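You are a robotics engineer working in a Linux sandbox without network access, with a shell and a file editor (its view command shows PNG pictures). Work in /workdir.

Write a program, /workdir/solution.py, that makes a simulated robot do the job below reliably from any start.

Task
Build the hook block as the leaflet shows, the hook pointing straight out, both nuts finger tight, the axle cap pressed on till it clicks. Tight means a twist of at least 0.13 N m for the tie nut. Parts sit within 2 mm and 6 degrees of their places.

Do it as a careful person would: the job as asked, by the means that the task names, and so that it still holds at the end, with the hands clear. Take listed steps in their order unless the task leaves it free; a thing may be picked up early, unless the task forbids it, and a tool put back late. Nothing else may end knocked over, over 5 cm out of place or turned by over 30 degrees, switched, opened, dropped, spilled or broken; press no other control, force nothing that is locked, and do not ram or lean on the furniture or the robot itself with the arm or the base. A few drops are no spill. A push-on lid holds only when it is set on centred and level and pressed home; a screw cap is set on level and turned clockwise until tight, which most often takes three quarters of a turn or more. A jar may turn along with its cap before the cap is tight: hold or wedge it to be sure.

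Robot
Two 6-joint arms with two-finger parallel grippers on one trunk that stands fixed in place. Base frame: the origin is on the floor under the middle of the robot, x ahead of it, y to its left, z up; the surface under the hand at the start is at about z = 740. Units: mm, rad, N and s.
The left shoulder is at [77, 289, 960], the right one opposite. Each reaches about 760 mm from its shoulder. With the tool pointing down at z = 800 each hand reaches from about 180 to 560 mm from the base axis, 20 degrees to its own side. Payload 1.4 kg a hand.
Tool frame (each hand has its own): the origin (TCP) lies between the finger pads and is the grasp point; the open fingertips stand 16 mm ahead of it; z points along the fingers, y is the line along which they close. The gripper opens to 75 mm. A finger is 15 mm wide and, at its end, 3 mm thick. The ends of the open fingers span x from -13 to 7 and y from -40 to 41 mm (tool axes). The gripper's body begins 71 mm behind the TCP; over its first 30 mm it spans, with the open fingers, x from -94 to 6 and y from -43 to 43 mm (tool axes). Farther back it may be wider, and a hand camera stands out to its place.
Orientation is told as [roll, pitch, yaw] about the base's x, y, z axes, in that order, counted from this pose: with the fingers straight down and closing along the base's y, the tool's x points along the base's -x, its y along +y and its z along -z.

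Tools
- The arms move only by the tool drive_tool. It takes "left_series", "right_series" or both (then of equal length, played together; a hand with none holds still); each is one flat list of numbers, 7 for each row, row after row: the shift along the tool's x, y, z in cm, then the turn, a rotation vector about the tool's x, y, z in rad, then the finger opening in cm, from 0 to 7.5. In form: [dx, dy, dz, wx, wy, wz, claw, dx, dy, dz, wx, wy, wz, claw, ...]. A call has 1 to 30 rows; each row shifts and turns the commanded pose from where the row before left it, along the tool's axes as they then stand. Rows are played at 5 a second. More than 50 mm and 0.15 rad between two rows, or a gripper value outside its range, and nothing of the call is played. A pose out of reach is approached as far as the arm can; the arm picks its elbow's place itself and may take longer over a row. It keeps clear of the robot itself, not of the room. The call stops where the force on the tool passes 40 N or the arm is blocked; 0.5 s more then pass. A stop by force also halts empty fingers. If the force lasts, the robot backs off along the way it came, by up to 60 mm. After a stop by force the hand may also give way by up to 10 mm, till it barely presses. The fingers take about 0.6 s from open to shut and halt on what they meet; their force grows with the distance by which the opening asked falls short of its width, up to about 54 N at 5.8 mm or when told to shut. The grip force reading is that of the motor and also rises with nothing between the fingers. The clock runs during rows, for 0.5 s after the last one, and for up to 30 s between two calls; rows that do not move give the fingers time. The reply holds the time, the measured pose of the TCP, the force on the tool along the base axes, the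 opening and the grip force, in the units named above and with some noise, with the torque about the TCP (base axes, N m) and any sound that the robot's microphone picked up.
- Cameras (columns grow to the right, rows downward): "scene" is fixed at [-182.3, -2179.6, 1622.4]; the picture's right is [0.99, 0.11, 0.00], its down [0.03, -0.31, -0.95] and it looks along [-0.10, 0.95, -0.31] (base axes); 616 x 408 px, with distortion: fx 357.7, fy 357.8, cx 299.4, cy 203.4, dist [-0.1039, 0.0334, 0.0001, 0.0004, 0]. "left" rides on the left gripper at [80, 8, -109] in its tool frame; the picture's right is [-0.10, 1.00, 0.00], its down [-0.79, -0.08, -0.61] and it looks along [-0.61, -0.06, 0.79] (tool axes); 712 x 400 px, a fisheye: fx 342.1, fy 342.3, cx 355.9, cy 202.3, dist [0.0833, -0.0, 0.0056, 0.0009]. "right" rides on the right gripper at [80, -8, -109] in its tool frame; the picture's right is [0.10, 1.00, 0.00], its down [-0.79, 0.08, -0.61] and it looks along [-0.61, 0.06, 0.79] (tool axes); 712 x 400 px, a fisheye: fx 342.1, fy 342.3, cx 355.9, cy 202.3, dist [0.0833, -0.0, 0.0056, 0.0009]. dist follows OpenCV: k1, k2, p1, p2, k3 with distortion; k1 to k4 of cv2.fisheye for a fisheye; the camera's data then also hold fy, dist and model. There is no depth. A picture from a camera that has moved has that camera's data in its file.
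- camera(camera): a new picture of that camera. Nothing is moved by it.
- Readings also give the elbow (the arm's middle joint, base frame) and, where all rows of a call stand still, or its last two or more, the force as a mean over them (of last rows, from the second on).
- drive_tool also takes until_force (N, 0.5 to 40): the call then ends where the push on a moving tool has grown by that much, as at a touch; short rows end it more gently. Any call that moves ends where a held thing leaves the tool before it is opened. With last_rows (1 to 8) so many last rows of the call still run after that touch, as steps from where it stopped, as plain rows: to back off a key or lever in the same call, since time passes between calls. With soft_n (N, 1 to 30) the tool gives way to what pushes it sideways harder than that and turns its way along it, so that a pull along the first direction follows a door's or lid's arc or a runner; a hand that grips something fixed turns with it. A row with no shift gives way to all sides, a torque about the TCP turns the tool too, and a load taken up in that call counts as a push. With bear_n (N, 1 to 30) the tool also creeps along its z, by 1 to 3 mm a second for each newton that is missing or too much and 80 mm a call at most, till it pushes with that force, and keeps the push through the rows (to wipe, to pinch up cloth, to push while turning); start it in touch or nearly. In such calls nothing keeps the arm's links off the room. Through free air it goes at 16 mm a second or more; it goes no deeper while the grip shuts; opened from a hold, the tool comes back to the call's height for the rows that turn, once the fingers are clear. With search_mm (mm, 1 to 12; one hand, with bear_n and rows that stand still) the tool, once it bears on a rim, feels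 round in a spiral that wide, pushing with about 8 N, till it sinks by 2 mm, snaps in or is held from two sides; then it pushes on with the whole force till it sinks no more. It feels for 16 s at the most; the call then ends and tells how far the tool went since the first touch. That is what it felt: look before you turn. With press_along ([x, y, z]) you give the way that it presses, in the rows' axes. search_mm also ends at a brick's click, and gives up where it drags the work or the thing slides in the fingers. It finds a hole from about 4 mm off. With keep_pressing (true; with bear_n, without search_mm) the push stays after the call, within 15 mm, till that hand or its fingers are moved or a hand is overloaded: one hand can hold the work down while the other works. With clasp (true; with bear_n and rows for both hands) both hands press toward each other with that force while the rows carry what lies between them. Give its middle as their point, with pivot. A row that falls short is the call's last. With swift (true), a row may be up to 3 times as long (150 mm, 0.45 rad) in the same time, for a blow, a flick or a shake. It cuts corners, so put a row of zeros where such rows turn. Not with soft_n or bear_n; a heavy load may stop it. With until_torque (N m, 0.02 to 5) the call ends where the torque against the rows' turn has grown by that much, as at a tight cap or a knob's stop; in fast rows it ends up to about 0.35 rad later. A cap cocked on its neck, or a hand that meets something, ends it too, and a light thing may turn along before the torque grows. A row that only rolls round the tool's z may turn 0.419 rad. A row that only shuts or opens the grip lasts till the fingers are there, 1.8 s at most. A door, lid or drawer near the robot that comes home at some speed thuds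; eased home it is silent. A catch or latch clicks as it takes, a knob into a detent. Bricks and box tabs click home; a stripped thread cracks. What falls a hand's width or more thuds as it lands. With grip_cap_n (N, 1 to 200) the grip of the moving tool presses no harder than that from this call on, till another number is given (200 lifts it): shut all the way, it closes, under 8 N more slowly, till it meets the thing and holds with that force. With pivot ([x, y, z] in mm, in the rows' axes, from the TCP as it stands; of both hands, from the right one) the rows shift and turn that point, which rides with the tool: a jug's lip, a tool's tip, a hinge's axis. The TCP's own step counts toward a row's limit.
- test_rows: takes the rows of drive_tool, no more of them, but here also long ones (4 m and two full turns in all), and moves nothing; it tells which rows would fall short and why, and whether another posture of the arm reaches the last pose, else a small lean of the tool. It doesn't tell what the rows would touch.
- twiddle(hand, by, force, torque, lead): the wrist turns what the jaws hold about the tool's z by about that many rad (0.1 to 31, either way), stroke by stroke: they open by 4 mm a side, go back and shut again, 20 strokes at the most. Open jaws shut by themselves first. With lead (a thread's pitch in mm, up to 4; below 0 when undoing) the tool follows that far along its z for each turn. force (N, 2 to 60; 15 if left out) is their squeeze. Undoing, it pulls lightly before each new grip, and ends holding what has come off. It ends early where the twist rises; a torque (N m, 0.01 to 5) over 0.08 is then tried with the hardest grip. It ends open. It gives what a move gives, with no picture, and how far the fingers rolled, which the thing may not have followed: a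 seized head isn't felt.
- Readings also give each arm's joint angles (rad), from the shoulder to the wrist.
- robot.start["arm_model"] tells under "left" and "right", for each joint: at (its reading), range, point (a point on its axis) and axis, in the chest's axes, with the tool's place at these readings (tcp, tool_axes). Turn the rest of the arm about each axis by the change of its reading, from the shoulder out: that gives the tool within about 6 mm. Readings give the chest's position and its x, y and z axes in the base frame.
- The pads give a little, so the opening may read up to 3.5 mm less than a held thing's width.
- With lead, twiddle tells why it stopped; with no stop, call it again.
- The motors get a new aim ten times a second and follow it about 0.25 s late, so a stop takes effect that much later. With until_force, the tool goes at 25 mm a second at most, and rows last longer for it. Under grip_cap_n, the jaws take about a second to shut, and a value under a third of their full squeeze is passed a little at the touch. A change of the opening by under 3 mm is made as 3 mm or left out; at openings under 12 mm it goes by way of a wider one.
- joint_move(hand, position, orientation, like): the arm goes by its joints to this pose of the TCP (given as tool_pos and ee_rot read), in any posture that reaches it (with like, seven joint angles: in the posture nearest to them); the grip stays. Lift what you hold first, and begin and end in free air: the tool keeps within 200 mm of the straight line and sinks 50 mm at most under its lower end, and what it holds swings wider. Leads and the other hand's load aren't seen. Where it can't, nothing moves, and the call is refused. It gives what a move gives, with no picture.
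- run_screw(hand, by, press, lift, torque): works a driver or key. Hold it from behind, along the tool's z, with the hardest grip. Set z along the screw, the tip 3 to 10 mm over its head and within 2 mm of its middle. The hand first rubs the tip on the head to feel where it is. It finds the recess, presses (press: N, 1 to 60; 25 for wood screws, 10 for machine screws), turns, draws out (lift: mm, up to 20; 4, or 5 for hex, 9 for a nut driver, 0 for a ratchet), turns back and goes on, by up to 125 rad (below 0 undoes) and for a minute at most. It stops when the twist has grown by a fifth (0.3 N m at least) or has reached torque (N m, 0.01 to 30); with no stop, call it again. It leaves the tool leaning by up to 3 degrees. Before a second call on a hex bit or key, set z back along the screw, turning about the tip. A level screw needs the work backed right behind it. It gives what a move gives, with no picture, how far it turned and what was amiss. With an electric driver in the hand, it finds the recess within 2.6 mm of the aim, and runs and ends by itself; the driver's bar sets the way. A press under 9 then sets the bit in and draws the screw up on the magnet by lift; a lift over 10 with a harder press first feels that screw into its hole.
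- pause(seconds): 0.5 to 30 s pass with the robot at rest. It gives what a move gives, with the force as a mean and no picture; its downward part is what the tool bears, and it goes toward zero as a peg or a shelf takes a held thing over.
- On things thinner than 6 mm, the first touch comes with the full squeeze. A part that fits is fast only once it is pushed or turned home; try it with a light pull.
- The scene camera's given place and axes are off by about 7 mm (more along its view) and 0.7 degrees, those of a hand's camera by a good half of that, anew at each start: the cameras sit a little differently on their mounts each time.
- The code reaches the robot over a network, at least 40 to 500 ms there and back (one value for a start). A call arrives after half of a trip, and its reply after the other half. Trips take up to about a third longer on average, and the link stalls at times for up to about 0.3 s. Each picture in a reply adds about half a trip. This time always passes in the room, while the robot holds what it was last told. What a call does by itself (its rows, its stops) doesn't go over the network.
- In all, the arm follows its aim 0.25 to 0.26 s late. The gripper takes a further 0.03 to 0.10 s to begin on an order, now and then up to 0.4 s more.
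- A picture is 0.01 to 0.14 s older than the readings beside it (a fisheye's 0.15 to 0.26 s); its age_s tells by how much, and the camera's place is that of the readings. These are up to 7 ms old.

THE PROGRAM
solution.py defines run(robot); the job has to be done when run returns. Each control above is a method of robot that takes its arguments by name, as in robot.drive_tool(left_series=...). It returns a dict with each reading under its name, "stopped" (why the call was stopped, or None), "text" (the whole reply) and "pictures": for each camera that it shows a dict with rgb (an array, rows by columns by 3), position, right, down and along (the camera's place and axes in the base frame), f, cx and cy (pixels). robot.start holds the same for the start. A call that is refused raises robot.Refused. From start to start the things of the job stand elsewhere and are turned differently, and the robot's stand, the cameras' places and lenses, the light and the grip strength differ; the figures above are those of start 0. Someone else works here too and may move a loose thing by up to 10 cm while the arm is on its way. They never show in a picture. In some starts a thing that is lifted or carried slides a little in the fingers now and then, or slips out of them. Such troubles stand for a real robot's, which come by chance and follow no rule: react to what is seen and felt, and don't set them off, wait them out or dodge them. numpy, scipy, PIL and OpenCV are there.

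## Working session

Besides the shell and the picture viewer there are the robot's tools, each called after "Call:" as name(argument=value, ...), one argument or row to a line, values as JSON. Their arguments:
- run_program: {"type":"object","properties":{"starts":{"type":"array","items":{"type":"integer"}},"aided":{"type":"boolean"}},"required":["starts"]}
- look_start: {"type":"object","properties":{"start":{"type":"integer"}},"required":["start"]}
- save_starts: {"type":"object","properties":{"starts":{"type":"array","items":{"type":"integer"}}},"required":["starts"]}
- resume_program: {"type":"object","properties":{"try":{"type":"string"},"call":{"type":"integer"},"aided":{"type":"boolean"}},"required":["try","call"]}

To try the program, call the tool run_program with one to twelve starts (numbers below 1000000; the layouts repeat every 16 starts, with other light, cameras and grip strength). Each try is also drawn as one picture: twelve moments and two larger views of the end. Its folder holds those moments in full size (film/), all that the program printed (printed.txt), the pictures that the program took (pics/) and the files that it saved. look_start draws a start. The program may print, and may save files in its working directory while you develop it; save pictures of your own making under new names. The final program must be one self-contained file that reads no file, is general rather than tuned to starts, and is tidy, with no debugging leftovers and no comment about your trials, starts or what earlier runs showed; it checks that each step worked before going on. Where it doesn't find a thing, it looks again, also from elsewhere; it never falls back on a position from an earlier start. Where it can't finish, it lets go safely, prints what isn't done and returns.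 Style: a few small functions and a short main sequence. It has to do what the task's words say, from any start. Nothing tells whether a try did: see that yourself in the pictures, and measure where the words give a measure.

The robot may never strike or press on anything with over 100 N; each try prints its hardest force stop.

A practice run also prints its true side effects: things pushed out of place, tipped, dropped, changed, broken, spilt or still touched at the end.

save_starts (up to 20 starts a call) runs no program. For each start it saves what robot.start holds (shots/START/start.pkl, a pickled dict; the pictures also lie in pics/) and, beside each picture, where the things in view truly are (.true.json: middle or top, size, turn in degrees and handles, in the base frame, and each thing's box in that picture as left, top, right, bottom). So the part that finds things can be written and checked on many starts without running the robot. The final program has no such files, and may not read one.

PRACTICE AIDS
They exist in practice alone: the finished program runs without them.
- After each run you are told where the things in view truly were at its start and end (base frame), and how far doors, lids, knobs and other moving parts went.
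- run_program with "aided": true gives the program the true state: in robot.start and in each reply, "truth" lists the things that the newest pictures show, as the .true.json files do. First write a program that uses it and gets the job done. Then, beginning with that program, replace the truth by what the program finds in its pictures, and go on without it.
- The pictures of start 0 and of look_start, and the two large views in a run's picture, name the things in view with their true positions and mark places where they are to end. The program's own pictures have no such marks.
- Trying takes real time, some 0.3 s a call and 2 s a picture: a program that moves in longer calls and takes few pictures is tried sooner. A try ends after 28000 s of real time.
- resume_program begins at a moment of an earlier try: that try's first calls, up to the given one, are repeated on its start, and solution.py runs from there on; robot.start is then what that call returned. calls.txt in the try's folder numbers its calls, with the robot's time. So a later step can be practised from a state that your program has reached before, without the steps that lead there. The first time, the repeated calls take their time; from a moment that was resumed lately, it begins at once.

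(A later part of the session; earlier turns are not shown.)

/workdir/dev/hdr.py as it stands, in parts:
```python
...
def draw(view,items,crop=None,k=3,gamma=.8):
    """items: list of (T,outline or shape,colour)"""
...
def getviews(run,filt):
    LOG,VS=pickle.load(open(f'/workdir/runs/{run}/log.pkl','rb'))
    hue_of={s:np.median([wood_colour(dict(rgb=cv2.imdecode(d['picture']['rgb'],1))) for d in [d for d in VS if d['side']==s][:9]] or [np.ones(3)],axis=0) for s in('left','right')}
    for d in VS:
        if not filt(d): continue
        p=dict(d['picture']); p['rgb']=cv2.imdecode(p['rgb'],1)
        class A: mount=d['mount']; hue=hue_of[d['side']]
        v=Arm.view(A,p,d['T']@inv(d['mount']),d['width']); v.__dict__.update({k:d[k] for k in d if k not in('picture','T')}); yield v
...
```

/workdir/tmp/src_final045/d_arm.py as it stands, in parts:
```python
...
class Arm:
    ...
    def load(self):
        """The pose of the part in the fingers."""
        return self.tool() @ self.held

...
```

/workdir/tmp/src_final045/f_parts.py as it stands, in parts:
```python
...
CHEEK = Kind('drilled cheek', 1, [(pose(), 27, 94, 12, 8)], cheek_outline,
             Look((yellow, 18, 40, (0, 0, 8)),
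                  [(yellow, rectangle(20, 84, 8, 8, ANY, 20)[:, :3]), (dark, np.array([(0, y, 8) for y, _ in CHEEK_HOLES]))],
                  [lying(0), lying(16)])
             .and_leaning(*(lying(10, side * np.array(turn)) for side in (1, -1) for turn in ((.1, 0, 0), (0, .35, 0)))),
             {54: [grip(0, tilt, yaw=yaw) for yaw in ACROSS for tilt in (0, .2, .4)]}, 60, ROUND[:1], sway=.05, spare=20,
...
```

```bash
cd /workdir && cat src/d_arm.py; cat dev/hdr.py | head -80
```

```text
# ---------------------------------------------------------------- arms

DOWN = pose(turn=np.diag([-1., 1, -1]))
JOINTS = [0, 1, 3, 4, 5, 6]
TIP = 16.0
OPEN = 75.0
TRAVEL_HEIGHT = 155.0
BEAM = pose((0, 0, 800)), 166, 440, 0, 58  # the robot's base, which overhangs the table, in its own frame


class Arm:
    """An arm and its camera. Its readings are off; a Kalman filter learns by how much from views of the jig.

    The filter's state: a step of the base (6), a step of the flange (6), the joints' offsets (6),
    their give under weight (6) and their play at the moment (6).
    """
    PLAY = .004
    DOUBT = np.diag(np.square([.008, .008, .08, 40, 40, 5] + [.006] * 3 + [1] * 3 + [.02, .03, .04, .06, .04, .06]
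                              + [0, .02, .02, .02, .02, 0] + [PLAY] * 6))

    def __init__(self, robot, side):
        self.robot, self.side, self.sign = robot, side, 1 if side == 'left' else -1
        model, chest = robot.start['arm_model'][side], np.array(robot.start['chest position'])
        self.zero, self.range = np.array(model['at'])[JOINTS], np.array(model['range'])[JOINTS] + (.1, -.1)
        self.axes, self.points = unit(np.array(model['axis'])[JOINTS]), np.array(model['point'])[JOINTS] + chest
        self.flange = pose(model['tcp'] + chest, Rotation.from_matrix(np.transpose(model['tool_axes'])).as_matrix())
        self.mount = pose((80, 8 * self.sign, -109),
                          Rotation.from_euler('xyz', [-37.7, 0, 90 + 5.6 * self.sign], degrees=True).as_matrix())
        self.base = pose((0, 0, -740))
        self.state, self.doubt = np.zeros(30), self.DOUBT
        self.hue, self.opening, self.failed, self.clicked = np.ones(3), OPEN, [], False
        self.kind, self.span, self.match = None, 0, 0.
        self.grip = self.taken = self.held = np.eye(4)
        self.take(robot.start)
        self.q_seen = self.q

    def take(self, reply):
        """Keeps the readings of a reply."""
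        self.reply = reply
        turn = Rotation.from_euler('xyz', reply[self.side + '_ee_rot']).as_matrix()
        self.reading = pose(reply[self.side + '_tool_pos'], turn) @ DOWN
        self.q = np.array(reply[self.side + '_joint angles'])[JOINTS]
        self.width = reply[self.side + '_gripper_width']
        self.clicked |= any(sound in str(reply.get('heard')) for sound in ('snap', 'click'))

    def chain(self, q):
        """The tool's pose as it would be read at these joint angles, and how it moves with each joint."""
        turns = Rotation.from_rotvec(((q - self.zero)[..., None] * self.axes).reshape(-1, 3)).as_matrix()
        links = np.tile(np.eye(4), q.shape + (1, 1))
        links[..., :3, :3] = turns.reshape(q.shape + (3, 3))
        links[..., :3, 3] = self.points - np.einsum('...jab,jb->...ja', links[..., :3, :3], self.points)
        for j in range(1, 6):
            links[..., j, :, :] = links[..., j - 1, :, :] @ links[..., j, :, :]
        T = links[..., 5, :, :] @ self.flange
        axes = np.einsum('...jab,jb->...ja', links[..., :3, :3], self.axes)
        points = np.einsum('...jab,jb->...ja', links[..., :3, :3], self.points) + links[..., :3, 3]
        return T, np.concatenate([axes, np.cross(axes, T[..., None, :3, 3] - points)], -1)

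    def true_pose(self, q, state=None):
        s = self.state if state is None else state
        T, motion = self.chain(q)
        weight = T[..., None, :3, :3] @ (-40, 0, -110)
        lever = (motion[..., 3:] + np.cross(motion[..., :3], weight))[..., 2] / 400
        fading = np.exp(-norm(q - self.q_seen, axis=-1, keepdims=True))
        true = self.chain(q + s[12:18] + s[18:24] * lever + s[24:] * fading)[0]
        return nudged(self.base, s[:6]) @ true @ pose(s[9:12], s[6:9])

    def tool(self, q=None, reading=None):
        """Where the tool truly is."""
        q, reading = (self.q, self.reading) if q is None else (q, reading)
        return self.true_pose(q) @ inv(self.chain(q)[0]) @ reading

    def solve(self, goals):
        """Joint angles for each of these tool poses, and whether they reach it."""
        goals = np.asarray(goals)
        x, y = np.moveaxis((inv(self.base) @ goals)[..., :2, :], -2, 0)
        away, across = x[..., 3] + 1j * y[..., 3] - complex(*self.points[0, :2]), y[..., 1] - 1j * x[..., 1]
        q = np.tile([0, .6, 1.5, 1, 1.57, 0], away.shape + (1,))
        q[..., 0], q[..., 5] = -self.sign * np.angle([away, away / across])
        scale, (low, high) = np.repeat([1, 1 / 200], 3), self.range.T
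        for _ in range(25):
            T = self.true_pose(q)
            miss = np.stack([rotvec(goals @ inv(T)), (goals - T)[..., :3, 3]], -2) @ self.base[:3, :3]
            miss = (miss.reshape(q.shape) * scale)[..., None]
            if abs(miss).max() < 1e-4:
                break
            motion = self.chain(q)[1] * scale
            motion *= np.where((motion @ miss)[..., 0] < 0, q > low, q < high)[..., None]
            damping = (1e-3 + .1 * norm(miss, axis=-2, keepdims=True)) * np.eye(6)
            step = np.linalg.solve(motion @ motion.swapaxes(-1, -2) + damping, motion @ miss)[..., 0]
            q = np.clip(q + step / np.maximum(1, 2 * abs(step).max(-1, keepdims=True)), low, high)
        return q, norm(self.true_pose(q) - goals, axis=(-1, -2)) < .3

    def learn(self, view, q, solids):
        """Fits the jig in a view taken at q; corrects the view and the filter. Returns how well it matched."""
        fading = np.r_[np.ones(24), np.full(6, np.exp(-norm(q - self.q_seen) - .05))]
        self.state, self.q_seen = self.state * fading, q
        self.doubt = self.doubt * np.outer(fading, fading) + np.diag((1 - fading ** 2) * self.PLAY ** 2)
        before = self.true_pose(q)
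        effect = np.array([gap(np.eye(4), before @ inv(self.true_pose(q, self.state + step)))
                           for step in np.eye(30) * 1e-5]).T * 1e5
        doubt = effect @ self.doubt @ effect.T + spread(3e-4, 3e-4, .1, .1)
        search = int(np.clip(4 * np.sqrt(doubt[3, 3] + doubt[4, 4]), 8, 40))
        reaches = (12, 8, 6, 4, 3, 2, 1.5, 1.5) if search > 15 else (5, 4, 3, 2, 1.5, 1.5)
        T, match, told = view.fit(jig_outline, np.eye(4), doubt, solids, search, reaches=reaches)
        if match > .35:
            step, self.doubt = fuse(self.doubt @ effect.T, doubt, gap(np.eye(4), T), told, self.doubt)
            self.state = self.state + step
            view.T = inv(T) @ view.T
        return match

    def find_fingers(self, pictures):
        """Learns from the fingers' outlines where the camera sits on the hand."""
        shifts = []
        for picture in pictures:
            view = View(picture, DOWN @ self.mount, self.hue)
            fits = [view.fit(lambda eye: finger_outline(OPEN), DOWN, spread(.004, .004, 6, 6), search=30,
                             start=raised(DOWN, z), reaches=(6, 4, 3, 2, 1.5)) for z in (-10, -3, 3, 10)]
            shifts.append(max(fits, key=lambda fit: fit[1])[:2])
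        shifts = [gap(DOWN, T) for T, match in shifts if match > .9 * max(match for _, match in shifts)]
        self.mount = inv(nudged(DOWN, np.mean(shifts, axis=0))) @ DOWN @ self.mount

    def view(self, picture, tool, width):
        """A picture as a view, with the hand's own pixels marked."""
        view = View(picture, tool @ self.mount, self.hue)
        slices = finger_slices() + (0, width / 2, 0)
        pieces = [np.vstack(pair) * (1, side, 1) for pair in zip(slices, slices[1:]) for side in (1, -1)]
        pieces.append([(x, y, z) for x in (-90, 7) for y in (-50, 0, 50) for z in (-60, -75)])
        for piece in pieces:
            view.hide(carry(tool, piece))
        view.free = cv2.erode(view.free, np.ones((7, 7), np.uint8), borderValue=0)
        return view

    def drive(self, goals, pace=32, rest=2, **options):
        """Drives through these poses, given as they would be read. Returns whether it stopped early."""
        rows, at = [], self.reading
        for goal in goals:
            shift, turn = (inv(at) @ goal)[:3, 3], rotvec(inv(at) @ goal)
            count = int(max(norm(shift), norm(turn) * 280) / pace) + 1
            rows += [[*(shift @ pose(turn=turn * k / count)[:3, :3] / count / 10), *(turn / count)] for k in range(count)]
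            at = goal
        rows += [[0] * 6] * rest
        for first in range(0, len(rows), 30):
            series = [float(value) for row in rows[first:first + 30] for value in (*row, self.opening / 10)]
            self.take(self.robot.drive_tool(**{self.side + '_series': series}, **options))
            if self.reply['stopped'] or 'out of reach' in self.reply['text']:
                return True
        return False

    def as_read(self, T):
        return self.chain(self.solve(T)[0])[0]

    def go(self, T, within=.6):
        """Goes to a true pose. Each approach ends downwards, so the joints' friction acts as in a further descent."""
        goal = self.as_read(T)
        for share in 1, .8, .5, .5:
            aim = nudged(self.reading, share * gap(self.reading, goal))
            if self.drive([raised(aim, 6), aim], 10):
                raise Trouble('the arm was stopped')
            if norm(gap(self.reading, goal) * (100, 100, 100, 1, 1, .5)) < within:
                break

    def shift(self, by, pace=8, **options):
        """Shifts the tool from where it was last sent."""
        return self.drive([self.as_read(pose(by) @ self.tool())], pace, **options)

    def outside(self, T):
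        """A pose moved ahead as far as the fingertips need to pass the robot's base on their way up or down."""
        tips = [carry(frame, [(x, y, TIP) for x in (-7, 7) for y in (-41, 41)]) for frame in (inv(self.base) @ T, self.as_read(T))]
        return pose((max(0, BEAM[1] + 10 - np.min(tips, (0, 1))[0]), 0, 0)) @ T

    def lift(self, height):
        low = self.outside(raised(self.tool(), 30))
        self.drive(self.as_read([low, raised(low, height - 30)]), 11)

    def rise(self):
        """Lifts the hand clear of the studs."""
        self.lift(max(30, STUD_TOP + TIP + 20 - self.tool()[2, 3]))

    def stir(self, radius, depth):
        """Goes down in small circles, so that a chamfer finds its hole before the push grows."""
        share = np.linspace(0, 1, 29)[1:]
        angle, wide = share * 8 * np.pi, radius * np.minimum(1, 7 * np.minimum(share, 1 - share))
        shifts = np.c_[wide * np.cos(angle), wide * np.sin(angle), -depth * share]
        return self.drive([pose(by) @ self.reading for by in shifts])

    def jaws(self, opening, force=None):
        self.opening = opening
        self.drive([], rest=3 if force else 2, **({'grip_cap_n': force} if force else {}))

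    def press(self, force, rest=6, **options):
        """Creeps straight down till it bears on something with this force."""
        return self.drive([], rest=rest, bear_n=force, press_along=(-self.tool()[2, :3]).tolist(), **options)

    def holds(self):
        return self.kind is not None and -5 < self.width - self.span < 4

    def load(self):
        """The pose of the part in the fingers."""
        return self.tool() @ self.held

    def gauge(self, level):
        """Corrects the held part's distance from the camera, knowing that it rests on this level."""
        T = self.load()
        sight = unit(T[:3, 3] - (self.tool() @ self.mount)[:3, 3])
        shift = sight * sight[2] / (sight[2] ** 2 + .08) * np.clip(level - T[2, 3], -6, 6)
        self.held = self.taken = inv(self.tool()) @ pose(shift) @ T

    def heading(self, place):
        """The direction from the shoulder to a place."""
        x, y = place[:2] - carry(self.base, self.points[0])[:2]
        return np.arctan2(y, x)

    def drawn_in(self, T, elbow=.85):
        """A pose drawn in towards the shoulder as far as the arm needs, and the joint angles for it."""
        outward = spin(self.heading(T[:3, 3]))[:3, 0]
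        poses = [pose(-far * outward) @ T for far in range(0, 200, 10)]
        q, reached = self.solve(poses)
        first = ((q[:, 2] > elbow) & reached | (q[:, 2] > 1.6)).argmax()
        return poses[first], q[first]

    def travel(self, T):
        """Goes to a true pose by way of the travelling height."""
        T = self.outside(T)
        first, last = (self.drawn_in(raised(end, max(0, TRAVEL_HEIGHT - end[2, 3])), .3)[1] for end in (self.tool(), T))
        way = self.chain(np.linspace(first, last, int(abs(last - first).max() / .3) + 2))[0]
        way[:, 2, 3] = np.linspace(way[0, 2, 3], way[-1, 2, 3], len(way))
        if self.drive([*way, self.as_read(T)]):
            raise Trouble('the arm was stopped on its way')

    def snap(self):
        """A picture, with the readings that belong to it."""
        return self.robot.camera(camera=self.side)['pictures'][self.side], self.q, self.reading

    def look(self):
        return self.view(self.snap()[0], self.tool(), self.width)

    def park(self):
        self.travel(self.base @ pose((220, 470 * self.sign, 960)) @ DOWN)


import sys,pickle,glob,time; sys.path.insert(0,'/workdir/dev')
for f in sorted(glob.glob('/workdir/src/[a-y]_*.py')): exec(compile(open(f).read(),f,'exec'))
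from util import load,pics,sheet,camR
from base import ori
np.set_printoptions(linewidth=200,suppress=True,precision=2)
DEG=np.array([57.3,57.3,57.3,1,1,1])
def draw(view,items,crop=None,k=3,gamma=.8):
    """items: list of (T,outline or shape,colour)"""
    im=(255*(view.rgb.clip(0,255)/255)**gamma).astype('u1'); pts=[]
    for T,o,col in items:
        if callable(o): o=o(carry(inv(T),view.T[:3,3]))
        pts.append((view.project(carry(T,o[:,:3])),col))
    if crop is None: x0,y0,x1,y1=0,0,712,400
    elif np.isscalar(crop):
        m=(pts[0][0].min(0)+pts[0][0].max(0))/2; x0=int(np.clip(m[0]-crop,0,712-2*crop));y0=int(np.clip(m[1]-crop,0,400-2*crop));x1=x0+2*crop;y1=y0+2*crop
    else: x0,y0,x1,y1=crop
    im=cv2.resize(im[y0:y1,x0:x1],None,fx=k,fy=k,interpolation=cv2.INTER_CUBIC)
    for uv,col in pts:
        for u,v in uv:
            if abs(u)<2000 and abs(v)<2000: cv2.circle(im,(int(((u-x0+.5)*k-.5)*16),int(((v-y0+.5)*k-.5)*16)),14,col,-1,cv2.LINE_AA,4)
    return im
def getlog(run):
    LOG,VS=pickle.load(open(f'/workdir/runs/{run}/log.pkl','rb')); out=[]
    hue_of={s:np.median([wood_colour(dict(rgb=cv2.imdecode(d['picture']['rgb'],1))) for d in [d for d in VS if d['side']==s][:9]] or [np.ones(3)],axis=0) for s in('left','right')}
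    for d in VS:
        p=dict(d['picture']); p['rgb']=cv2.imdecode(p['rgb'],1)
        class A: mount=d['mount']; hue=hue_of[d['side']]
        v=Arm.view(A,p,d['T']@inv(d['mount']),d['width']); v.__dict__.update({k:d[k] for k in d if k not in('picture','T')}); v.picture=p; out.append(v)
    return LOG,out
def getviews(run,filt):
    LOG,VS=pickle.load(open(f'/workdir/runs/{run}/log.pkl','rb'))
    hue_of={s:np.median([wood_colour(dict(rgb=cv2.imdecode(d['picture']['rgb'],1))) for d in [d for d in VS if d['side']==s][:9]] or [np.ones(3)],axis=0) for s in('left','right')}
    for d in VS:
        if not filt(d): continue
        p=dict(d['picture']); p['rgb']=cv2.imdecode(p['rgb'],1)
        class A: mount=d['mount']; hue=hue_of[d['side']]
        v=Arm.view(A,p,d['T']@inv(d['mount']),d['width']); v.__dict__.update({k:d[k] for k in d if k not in('picture','T')}); yield v
def getbench(run,k):
    A,busy,F,B,L=pickle.load(open(f'/workdir/runs/{run}/bench_{k}.pkl','rb')); b=Bench.__new__(Bench); b.arms=[]
    for s in A:
        a=Arm.__new__(Arm); a.__dict__.update(s); a.failed=[]; a.kind=None; b.arms.append(a)
    P=lambda L:[Part(KINDS[k],T,s) for k,T,s in L]
    b.doubted=[]; b.inland=np.float32(GROUND[...,0]+210); b.busy=b.arms[busy]; b.fixtures=F; b.built=P(B); b.loose=P(L); return b
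```

```bash
cd /workdir && cat src/h_plan.py; cat dev/x7.py dev/devlib.py; ls runs/047_start141 runs/047_start141/pics | head -30
```

```text
# ---------------------------------------------------------------- planning

TABLE = (pose((0, 0, -52)), 2000, 2000, 0, 50)
HOVER = 55.0
RELAY = 6.0
WRIST, CAMERA = (-44, 0, -200, 1), (80, 0, -109, 1)


@functools.cache
def hand_points(openings):
    """Points on the underside of the hand, with the fingers at these openings."""
    slices = finger_slices()
    layers = [a + (b - a) * share for a, b in zip(slices, slices[1:]) for share in (0, .25, .5, .75)]
    finger = np.vstack([np.linspace(layer[k], layer[k + 2], int((layer[2, 0] - layer[0, 0]) / 10) + 2)
                        for layer in layers for k in (0, 1)])
    body = itertools.product(range(-94, 7, 10), range(-45, 46, 10), [-55])
    back = [(x, y, z) for x, z in ((-94, -100), (-130, -130), (-130, -200)) for y in (-45, 0, 45)]
    camera = [(x, y, z) for x, z in ((60, -92), (73, -94), (86, -98), (94, -112), (102, -126), (102, -145))
              for y in range(-26, 27, 13)]
    return np.vstack([(finger + (0, opening / 2, 0)) * (1, side, 1) for opening in openings for side in (1, -1)]
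                     + [*body, *back, *camera])


def crowding(tools, openings, solids):
    """A cost for how near the hand is to the solids at each tool pose; endless where it would hit one."""
    cost = np.zeros(len(tools))
    for solid in solids:
        close = np.flatnonzero(distance_to(solid, tools[:, :3, 3]) < 150)
        for near in np.array_split(close, len(close) // 200 + 1):
            points = hand_points(openings) @ tools[near, :3, :3].swapaxes(1, 2) + tools[near, None, :3, 3] + (0, 0, 3)
            room = distance_to(solid, points).min(1)
            cost[near] += np.where(room < 1.5, np.inf, 2 * np.exp(-room / 4))
    return cost


def blindness(tools, solids):
    """A cost for the tool poses on the way to which the camera would not see past the solids."""
    sight = np.linspace(tools @ (0, 0, TIP - 5, 1), raised(tools, 40) @ CAMERA, 20)[3:, ..., :3]
    return 4 * np.any([distance_to(solid, sight).min(0) < 6 for solid in solids], axis=0)


def strain(arm, tools):
    """A cost for how awkward each tool pose, and one above it, is for the arm; endless out of reach."""
    poses = np.array([tools, raised(tools, 35)])
    q, reached = arm.solve(poses)
    spare = np.minimum(q - arm.range[:, 0], arm.range[:, 1] - q)
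    cost = (np.exp(-spare / .1).sum(-1) + np.exp((.9 - q[..., 2]) / .2) + np.exp((q[..., 2] - 2.6) / .08)).mean(0)
    for point, nearest in (WRIST, 265), (CAMERA, 178):
        cost += np.exp((nearest - (inv(arm.base) @ tools @ point)[:, 0]) / 15)
    cost += sum(10 * np.exp(-norm(q[0] - bad, axis=1) / .4) for bad in arm.failed)
    reached = reached.all(0)
    for frames in *(inv(arm.base) @ poses[:, reached]), *arm.chain(q[:, reached])[0]:
        cost[reached] += crowding(frames, (OPEN,), [BEAM])
    return np.where(reached, cost + 5 * (1 + tools[:, 2, 2]) + 5 * abs(tools[:, 2, 1]), np.inf)


def rate(arm, kind, poses, solids, held=False):
    """The cost of holding a part at each of these poses with each of its grips, or as it is held now."""
    grips, widths = (inv(arm.held)[None], [arm.span]) if held else (kind.grips, kind.widths)
    tools = poses.reshape(-1, 1, 4, 4) @ grips
    near = norm(tools[..., :3, 3] - carry(arm.base, arm.points[1]), axis=2) < 800
    cost = np.where(near & (tools[..., 2, 2] < -.4) & (abs(tools[..., 2, 1]) < .6), 0., np.inf)
    if np.isfinite(cost).any():
        cost[cost == 0] = strain(arm, tools[cost == 0])
    for k, width in enumerate(widths):
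        possible = np.isfinite(cost[:, k])
        if possible.any():
            cost[possible, k] += crowding(tools[possible, k], (width - 2, width + kind.spare), [TABLE, *solids])
    return cost.reshape(poses.shape[:-2] + (-1,))


@dataclasses.dataclass
class Seat:
    """A part's place in the block, and the height at which it enters its shaft or hole."""
    kind: Kind
    y: float
    z: float
    mouth: float

    def pose(self):
        return pose((0, self.y, self.z))

    def holds(self, part):
        """Whether a part sits as deep and as level as it should; nuts and the cap are only set on."""
        slack = 3 if self.kind in (NUT, CAP) else 1
        return part.T[2, 3] < self.z + 1.7 * slack and norm(part.T[:2, 2]) < .06 * slack

    def releases(self):
        """The poses at which the part can be let go, and a cost for how far it then slides."""
        heights = np.unique(np.maximum(self.mouth - np.array([7, 15, 28, 42, 70]), self.z))
        poses = np.concatenate([raised(self.pose(), z - self.z) @ self.kind.alike for z in heights])
        return poses, (poses[:, 2, 3] - self.z) / 25


@dataclasses.dataclass
class Move:
    """An arm takes a part, with its tool at part.T @ reach, and carries it by a grip to a goal."""
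    cost: float
    arm: Arm
    part: Part
    reach: np.ndarray
    grip: int
    goal: np.ndarray
    seats: bool


def free_places(bench, kind, middle):
    """Poses in which a part can be set down on the table, the nearest to a point first, each with its like poses."""
    grid = np.mgrid[-160:180:40, -340:350:40, 0:1].reshape(3, -1).T
    grid = grid[norm(grid[:, :2] - middle[:2], axis=1).argsort()]
    turns = np.concatenate([kind.turned(way)[::2] for way in kind.stands])
    poses = (np.array([pose(place) for place in grid])[:, None] @ turns).reshape(-1, 4, 4)
    points = np.vstack([carry(T, rectangle(x, y, 0, z, ANY, 12)[:, :3]) for T, x, y, _, top in kind.bodies for z in (0, top)])
    points = (points @ poses[:, :3, :3].swapaxes(1, 2) + poses[:, None, :3, 3]) * (1, 1, 0)
    room = np.min([distance_to(solid, points + (0, 0, solid[0][2, 3])).min(1) for solid in bench.solids()], axis=0)
    inland = View.sample(bench.inland, (points - GROUND[0, 0])[..., 1::-1] / CELL).min(1)
    return poses[(room > 12) & (inland > 20)][:min(18 * len(turns), 3000 // len(kind.alike)), None] @ kind.alike


def relays(bench, kind, puts):
    """Free places, and for each arm the cost of setting a part down there with each grip and going on from there."""
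    places = free_places(bench, kind, carry(bench.arms[0].base, (380, 0, 0)))
    rates = {arm: rate(arm, kind, places, bench.solids()) for arm in bench.arms}
    carrying = {arm: puts[arm].min(0) for arm in bench.arms}
    for _ in range(3):
        onward = RELAY + np.min([(rates[arm].min(1) + carrying[arm]).min(1) for arm in bench.arms], axis=0)
        costs = {arm: (rates[arm] + onward[:, None, None]).reshape(-1, len(kind.grips)) for arm in bench.arms}
        carrying = {arm: np.minimum(carrying[arm], costs[arm].min(0)) for arm in bench.arms}
    return places.reshape(-1, 4, 4), costs


def plan(bench, seat):
    """The best next move towards filling a seat: straight there, or to a free place for a better grip."""
    kind, (goals, slides) = seat.kind, seat.releases()
    unsure = np.where(kind.exact, 70 * (1 + kind.grips[:, 2, 2]) ** 2, np.inf)
    puts = {arm: rate(arm, kind, goals, bench.solids(kind)) + slides[:, None] + unsure for arm in bench.arms}
    parts = [part for part in bench.loose if part.kind is kind and part.score > SURE * bool(bench.known(kind))]
    askew = (norm(kind.holds[:, :2, 2], axis=1, keepdims=True) / .15) ** 3
    takes = {(arm, part): rate(arm, kind, part.T @ kind.holds, bench.solids(part)) + bench.awkward(arm, part) + askew
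             + blindness(part.T @ kind.holds[:, None] @ kind.grips, bench.block()) + 6 * ~kind.exact
             for arm in bench.arms for part in parts}

    def moves(goals, costs, seats):
        for (arm, part), take in takes.items():
            take = np.where((askew > .01) & seats, np.inf, take)
            total = take.min(0) + costs[arm]
            goal, grip = np.unravel_index(total.argmin(), total.shape)
            reach = kind.holds[take[:, grip].argmin()] @ kind.grips[grip]
            yield Move(total.min(), arm, part, reach, grip, goals[goal], seats)

    best = min(moves(goals, puts, True), key=lambda move: move.cost)
    if best.cost > RELAY + 2 + min(take.min() for take in takes.values()):
        best = min(best, *moves(*relays(bench, kind, puts), False), key=lambda move: move.cost)
    return best


def handiest(bench, costs_for, name):
    """Makes way for the arm with the least of some costs. Returns it and the index of that cost."""
    costs = {arm: costs_for(arm) + .3 * (arm is not bench.busy) for arm in bench.arms}
    arm = min(costs, key=lambda arm: costs[arm].min())
    if not np.isfinite(costs[arm].min()):
        raise Trouble(f'{name} is out of reach')
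    return bench.use(arm), costs[arm].argmin()


def best_goal(bench, arm, goals, costs=0):
    """The goal that is the easiest to reach, as the part now lies in the fingers."""
    costs = costs + rate(arm, arm.kind, goals, bench.solids(), held=True)[:, 0]
    if not np.isfinite(costs.min()):
        raise Trouble(f'the {arm.kind.name} lies badly in the fingers')
    return goals[costs.argmin()]
def run(robot):
    robot=Spy(robot)
    try:
        if RESUME: b=load_bench(robot,*RESUME); robot.n=int(open(f'/workdir/runs/{RESUME[0]}/trace.txt').read().split(f'CHECKPOINT {RESUME[1]} call ')[1].split()[0])
        else: b=Bench(robot); b.survey(); tr('LOOSE',[(p.kind.name,*p.T[:3,3].round().tolist(),round(float(p.score),2)) for p in b.loose])
        save(b,len(b.built))
        for k,seat in list(enumerate(SEATS))[len(b.built):]:
            STEP[0]=seat.kind.name; tr('STEP',k,seat.kind.name,rss())
            build(b,seat); save(b,k+1)
        STEP[0]='crosshead'; tr('STEP 14 hook'); straighten(b,SEATS[9]); print('DONE')
    except Exception as e: print('FAILED',repr(e)); tr(traceback.format_exc()[-600:])
    try: withdraw(b)
    except Exception: traceback.print_exc()
    tr('cpu',time.process_time(),rss()); dump()
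# ---- dev only
import sys, pickle, os, time, traceback, base64
np.set_printoptions(linewidth=200,suppress=True,precision=2)
DEG=np.array([57.3,57.3,57.3,1,1,1])
LOG=[]
class Spy:
    def __init__(s,robot): s.r=robot; s.start=robot.start; s.Refused=robot.Refused; s.n=0; s.truth=robot.start.get('truth'); s.npic=0
    def __getattr__(s,name):
        f=getattr(s.r,name)
        def call(**kw):
            rep=f(**kw); s.n+=1
            if 'truth' in rep: s.truth=rep['truth']
            if name=='camera': s.npic+=1
            if any('leant' in k for k in rep): tr('EVENT #%d'%s.n,[k for k in rep if 'leant' in k])
            if rep.get('heard') or 'left the tool' in str(rep.get('stopped')): tr('EVENT #%d'%s.n,rep.get('heard'),str(rep.get('stopped'))[:70])
            LOG.append(('call',s.n,name,kw,{k:v for k,v in rep.items() if k!='pictures'}))
            return rep
        return call
_view=Arm.view
class Rec: pass
def _v(self,picture,tool,width):
    v=_view(self,picture,tool,width); r=v.rec=Rec(); r.picture=dict(picture,rgb=cv2.imencode('.png',picture['rgb'])[1])
    r.side=self.side; r.tool=tool; r.width=width; r.n=self.robot.n; r.truth=self.robot.truth; r.mount=self.mount; r.T0=v.T0=v.T.copy(); r.T=v.T; r.item=None; r.tag=sys._getframe(2).f_code.co_name+' '+STEP[0]
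    VIEWS.append(r); return v
VIEWS=[]; Arm.view=_v
def dump(): pickle.dump((LOG,[r.__dict__ for r in VIEWS]),open('log.pkl','wb'))
def arm_state(a): return {k:v for k,v in a.__dict__.items() if k not in('robot','reply','kind')}
def true_of(robot,name,J):
    return [np.array(t['centre'])-J for t in robot.truth if t['name']==name]
def st(a,tag):
    r=a.reply; h=a.side
    print(tag,'tip',carry(a.tool(),(0,0,16)),'F',r[h+'_ft_force'],'M',r[h+'_wrist_torque'],'w',a.width,'g',r[h+'_finger_force'],(r['stopped'] or '')[28:90],r['time'],'#',a.robot.n)
def restore(robot,fn):
    arms=[]
    for s in pickle.load(open(fn,'rb')):
        a=Arm.__new__(Arm); a.__dict__.update(s); a.robot=robot; a.reply=robot.start
        if a.side+'_tool_pos' in robot.start: a.take(robot.start)
        arms.append(a)
    return arms

STEP=['']; TR=open('trace.txt','w')
def tr(*a): print(*a,file=TR,flush=True)
def st(a,tag):
    r=a.reply; h=a.side
    tr(' ',tag,'#%d'%a.robot.n,'tip',carry(a.tool(),(0,0,16)).round(1),'load',a.load()[:3,3].round(1),'F',r[h+'_ft_force'],'w',a.width,(r['stopped'] or '')[28:90],r.get('heard',''))
def save(b,k):
    P=lambda L:[(KINDS.index(p.kind),p.T,p.score) for p in L]
    pickle.dump(([arm_state(a) for a in b.arms],b.arms.index(b.busy),b.fixtures,P(b.built),P(b.loose)),open(f'bench_{k}.pkl','wb')); tr('CHECKPOINT',k,'call',b.busy.robot.n)
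def load_bench(robot,run,k):
    A,busy,F,B,L=pickle.load(open(f'/workdir/runs/{run}/bench_{k}.pkl','rb')); b=Bench.__new__(Bench); b.arms=[]
    for s in A:
        a=Arm.__new__(Arm); a.failed=[]; a.clicked=False; a.kind=None; a.hue=np.array([180.,150,113]); a.__dict__.update(s); a.robot=robot; a.reply=robot.start; b.arms.append(a)
        if a.side+'_tool_pos' in robot.start: a.take(robot.start)
    P=lambda L:[Part(KINDS[k],T,s) for k,T,s in L]
    b.doubted=[]; b.inland=np.float32(GROUND[...,0]+210); b.busy=b.arms[busy]; b.fixtures=F; b.built=P(B); b.loose=P(L); return b
def wrap(owner,name,after):
    f=owner[name] if isinstance(owner,dict) else getattr(owner,name)
    def g(*a,**k):
        r=f(*a,**k); after(r,*a,**k); return r
    if isinstance(owner,dict): owner[name]=g
    else: setattr(owner,name,g)
G=globals(); JIG=[None]
def truths(robot,kind):
    for t in robot.truth or []:
        if t['name']=='studded cheek': JIG[0]=np.array([*t['centre'][:2],740.])
    if JIG[0] is None or not robot.truth: return []
    key=kind.name.split()[-1]
    return [(np.array(t['centre'])-JIG[0],t['tilt'],t['yaw']) for t in robot.truth if (t['name'].split()[-1]==key or t['name'].split()[0]==key in('crosshead','spacer')) and t['name']!='studded cheek']
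def nearest_truth(robot,kind,T):
    c=carry(T,(-1.8,-40,28) if kind is CROSSHEAD else (0,0,kind.bodies[0][4]/2)); L=truths(robot,kind)
    if not L: return ''
    p,tilt,yaw=min(L,key=lambda t:norm(t[0]-c)); return 'true-est %s tilt %d/%.0f'%((p-c).round(1),tilt,np.degrees(np.arccos(T[2,2].clip(-1,1))))
for name in('shift','press','jaws','stir'): wrap(Arm,name,lambda r,a,*x,name=name,**k:st(a,name+str(np.round(x[0],1))))
wrap(Arm,'learn',lambda r,a,v,*x:setattr(v.rec,'T',v.T) or STEP[0] and setattr(a,'last','jig %.2f %s'%(r,gap(v.T0,v.T)[3:].round(1))))
wrap(G,'plan',lambda m,b,s:tr(' plan',m.arm.side,'%.1f'%m.cost,'at',m.part.T[:3,3].round(),'tilts %.2f %.2f'%(np.arccos(-(m.part.T@m.reach)[2,2].clip(-1,1)),np.arccos(-(m.goal@m.part.kind.grips[m.grip])[2,2].clip(-1,1))),'goal',m.goal[:3,3].round(),'seats' if m.seats else 'RELAY'))
wrap(G,'locate',lambda r,b,a,p,s:(setattr(VIEWS[-1],'item',(KINDS.index(p.kind),p.T)),tr('  locate #%d'%a.robot.n,p.T[:3,3].round(1),nearest_truth(a.robot,p.kind,p.T))))
def _watched(ok,b,a,*x):
    T=a.load(); VIEWS[-1].item=(KINDS.index(a.kind),T); VIEWS[-1].tag=sys._getframe(2).f_code.co_name+' '+STEP[0]; slid=a.taken is not a.__dict__.get('was'); a.was=a.taken
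    tr('  watch #%d'%a.robot.n,a.__dict__.pop('last',''),'at',T[:3,3].round(1),'lean',(T[:2,2]*57.3).round(1),'moved',(gap(a.first,a.held)*DEG).round().astype(int),'SLID' if slid else '','' if ok else 'UNSEEN',nearest_truth(a.robot,a.kind,T))
wrap(G,'watch',_watched)
def _took(r,b,m):
    a=m.arm; a.was=a.first=a.taken; v=VIEWS[-1]; T=v.tool@a.held; v.item=(KINDS.index(a.kind),T); v.grip=a.grip; v.held=a.held
    tr('  took #%d %.2f'%(v.n,a.match),'off',(gap(inv(a.grip),a.held)*DEG).round(1),'w',a.width,nearest_truth(a.robot,a.kind,T))
wrap(G,'take',_took)
wrap(G,'inspect',lambda p,b,s:(setattr(VIEWS[-1],'item',(KINDS.index(p.kind),p.T)),tr('  inspect #%d %.2f'%(b.busy.robot.n,p.score),(p.T[:3,3]-s.pose()[:3,3]).round(1),'lean',(p.T[:2,2]*57.3).round(1),'yaw %.1f'%(rotvec(p.T)[2]*57.3),nearest_truth(b.busy.robot,p.kind,s.pose()))) if p else tr('  inspect NONE'))
wrap(G,'straddle',lambda r,b,a,n,reach,lead:tr('  straddle #%d'%a.robot.n,'short',(r*DEG).round(1),'miss',(gap(a.tool(),n.T@reach)*DEG).round(1),a.__dict__.pop('last',''),a.reply['time']))
wrap(G,'twist',lambda r,a,n,ang,pace:(setattr(VIEWS[-1],'item',(6,n.T@spin(r))),tr('  twist #%d %.2f/%.2f z %.1f'%(a.robot.n,r,ang,n.T[2,3]),a.side,'tilt %.2f'%np.arccos(-a.tool()[2,2].clip(-1,1)),'q6 %.2f'%a.q[5],a.reply[a.side+'_ft_force'],a.width,'STOP' if a.reply['stopped'] else '',nearest_truth(a.robot,NUT,n.T))))
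wrap(Bench,'notice',lambda r,b,V,lost=None:STEP[0] and tr('  notice',len(V),[(*p.T[:3,3].round().tolist(),round(float(p.score),2),nearest_truth(b.busy.robot,p.kind,p.T)) for p in b.loose if p.kind.name==STEP[0]]))
def _ti(self,*a): Exception.__init__(self,*a); tr('TROUBLE',*a)
Trouble.__init__=_ti
runs/047_start141:
bench_0.pkl
bench_1.pkl
bench_10.pkl
bench_11.pkl
bench_12.pkl
bench_13.pkl
bench_14.pkl
bench_2.pkl
bench_3.pkl
bench_4.pkl
bench_5.pkl
bench_6.pkl
bench_7.pkl
bench_8.pkl
bench_9.pkl
calls.txt
film
film.png
log.pkl
pics
printed.txt
solution.py
trace.txt

runs/047_start141/pics:
000_left.json
000_left.png
000_right.json
000_right.png
```

```bash
cd /workdir && cat > tmp/d7.py <<'E'
exec(open('/workdir/dev/hdr.py').read())
run='047_start141'
LOG,VS=pickle.load(open(f'/workdir/runs/{run}/log.pkl','rb'))
for c in LOG:
    if c[1] in (450,451,452,453,457,458,466,467,468,469,551,553): print(c[1],c[2],np.array(c[4]['right_joint angles']),c[4]['right_tool_pos'],c[4]['right_ee_rot'],c[4]['right_ft_force'])
del LOG,VS
ims=[]
for v in getviews(run,lambda d:d['n'] in (451,453,458,553)):
    ims.append(draw(v,[(np.eye(4),jig_outline,(0,255,0)),(v.item[1],CHEEK.outline,(255,0,0))],None,1.3))
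im=np.vstack([np.hstack(ims[:2]),np.hstack(ims[2:])])
cv2.imwrite('/workdir/tmp/a.png',im[...,::-1])
E
python3 tmp/d7.py
```

```text
450 drive_tool [ 0.58  0.71  0.    1.35  0.99  1.26 -0.98] [413.4, -46.5, 854.2] [0.101, -0.311, 1.56] [-1.0, -0.7, -4.4]Traceback (most recent call last):
  File "/workdir/tmp/d7.py", line 5, in <module>
    if c[1] in (450,451,452,453,457,458,466,467,468,469,551,553): print(c[1],c[2],np.array(c[4]['right_joint angles']),c[4]['right_tool_pos'],c[4]['right_ee_rot'],c[4]['right_ft_force'])
                                                                                           ~~~~^^^^^^^^^^^^^^^^^^^^^^
KeyError: 'right_joint angles'
```

```bash
cd /workdir && sed -i "s/if c\[1\] in (450,451,452,453,457,458,466,467,468,469,551,553)/if c[2]=='drive_tool' and 440<c[1]<470/" tmp/d7.py && python3 tmp/d7.py
```

```text
441 drive_tool [-0.    0.46  0.    2.13  0.69  1.98  1.54] [342.7, -327.5, 776.9] [-0.161, -0.403, -1.485] [-2.0, 0.0, 1.0]
442 drive_tool [-0.01  0.46  0.    2.14  0.67  1.98  1.54] [342.3, -327.7, 776.7] [-0.152, -0.405, -1.489] [-0.1, -0.1, 0.9]
443 drive_tool [-0.01  0.46  0.    2.14  0.68  1.98  1.54] [342.6, -327.7, 777.1] [-0.152, -0.405, -1.489] [-0.8, 0.5, 1.3]
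444 drive_tool [-0.01  0.52  0.    2.15  0.61  1.98  1.54] [341.7, -327.5, 756.6] [-0.161, -0.396, -1.485] [1.2, 0.2, 0.5]
445 drive_tool [-0.01  0.53  0.    2.15  0.6   1.98  1.54] [341.7, -327.6, 754.8] [-0.159, -0.398, -1.487] [0.1, 1.3, 7.0]
446 drive_tool [-0.01  0.53  0.    2.14  0.59  1.98  1.53] [345.3, -327.4, 754.4] [-0.152, -0.398, -1.485] [-0.9, 0.0, 5.0]
448 drive_tool [-0.01  0.45  0.    2.13  0.71  1.97  1.53] [340.1, -326.5, 780.9] [-0.171, -0.391, -1.478] [-0.9, -0.7, -6.7]
449 drive_tool [ 0.44  0.56  0.    1.43  1.1   1.44 -0.35] [399.1, -133.0, 895.4] [0.108, -0.087, 0.783] [-6.4, -3.5, -7.0]
450 drive_tool [ 0.58  0.71  0.    1.35  0.99  1.26 -0.98] [413.4, -46.5, 854.2] [0.101, -0.311, 1.56] [-1.0, -0.7, -4.4]
452 drive_tool [ 0.52  0.93  0.    0.94  1.19  1.22 -1.03] [466.7, -41.6, 858.5] [0.108, -0.34, 1.552] [-3.2, -1.6, -5.4]
454 drive_tool [ 0.53  0.94  0.    0.97  1.14  1.22 -1.03] [467.7, -38.3, 845.3] [0.101, -0.344, 1.561] [-1.7, -1.6, -5.3]
455 drive_tool [ 0.53  0.94  0.    0.97  1.14  1.22 -1.04] [468.3, -39.3, 843.9] [0.103, -0.344, 1.56] [-4.7, -2.0, -4.2]
456 drive_tool [ 0.53  0.93  0.    1.    1.12  1.23 -1.03] [467.1, -40.2, 843.2] [0.098, -0.342, 1.553] [9.3, 4.6, -3.0]
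457 drive_tool [ 0.53  0.93  0.    0.99  1.12  1.23 -1.03] [467.3, -40.4, 843.9] [0.099, -0.34, 1.553] [0.9, 0.4, -4.6]
459 drive_tool [ 0.53  0.93  0.    1.    1.11  1.23 -1.03] [467.6, -40.3, 842.1] [0.094, -0.342, 1.552] [-0.2, 0.1, 0.3]
460 drive_tool [ 0.53  0.93  0.    1.01  1.1   1.23 -1.03] [467.5, -40.1, 841.1] [0.094, -0.344, 1.553] [4.7, 1.7, 9.0]
462 drive_tool [ 0.52  0.93  0.    1.    1.11  1.22 -1.03] [467.4, -39.6, 841.0] [0.103, -0.352, 1.55] [-2.9, -2.7, 6.0]
463 drive_tool [ 0.52  0.93  0.    1.01  1.11  1.22 -1.03] [467.3, -39.6, 840.8] [0.103, -0.351, 1.55] [3.5, -0.3, 8.9]
465 drive_tool [ 0.52  0.92  0.    0.95  1.18  1.22 -1.03] [465.8, -40.6, 859.7] [0.107, -0.349, 1.552] [-0.3, -1.5, -7.2]
466 drive_tool [ 0.58  0.72  0.    1.32  0.99  1.23 -0.98] [419.1, -42.0, 857.8] [0.098, -0.34, 1.559] [-0.9, -0.5, -3.4]
468 drive_tool [ 0.52  0.93  0.    0.94  1.18  1.23 -1.03] [469.2, -42.2, 861.0] [0.094, -0.338, 1.557] [-6.0, -4.0, -6.6]
```

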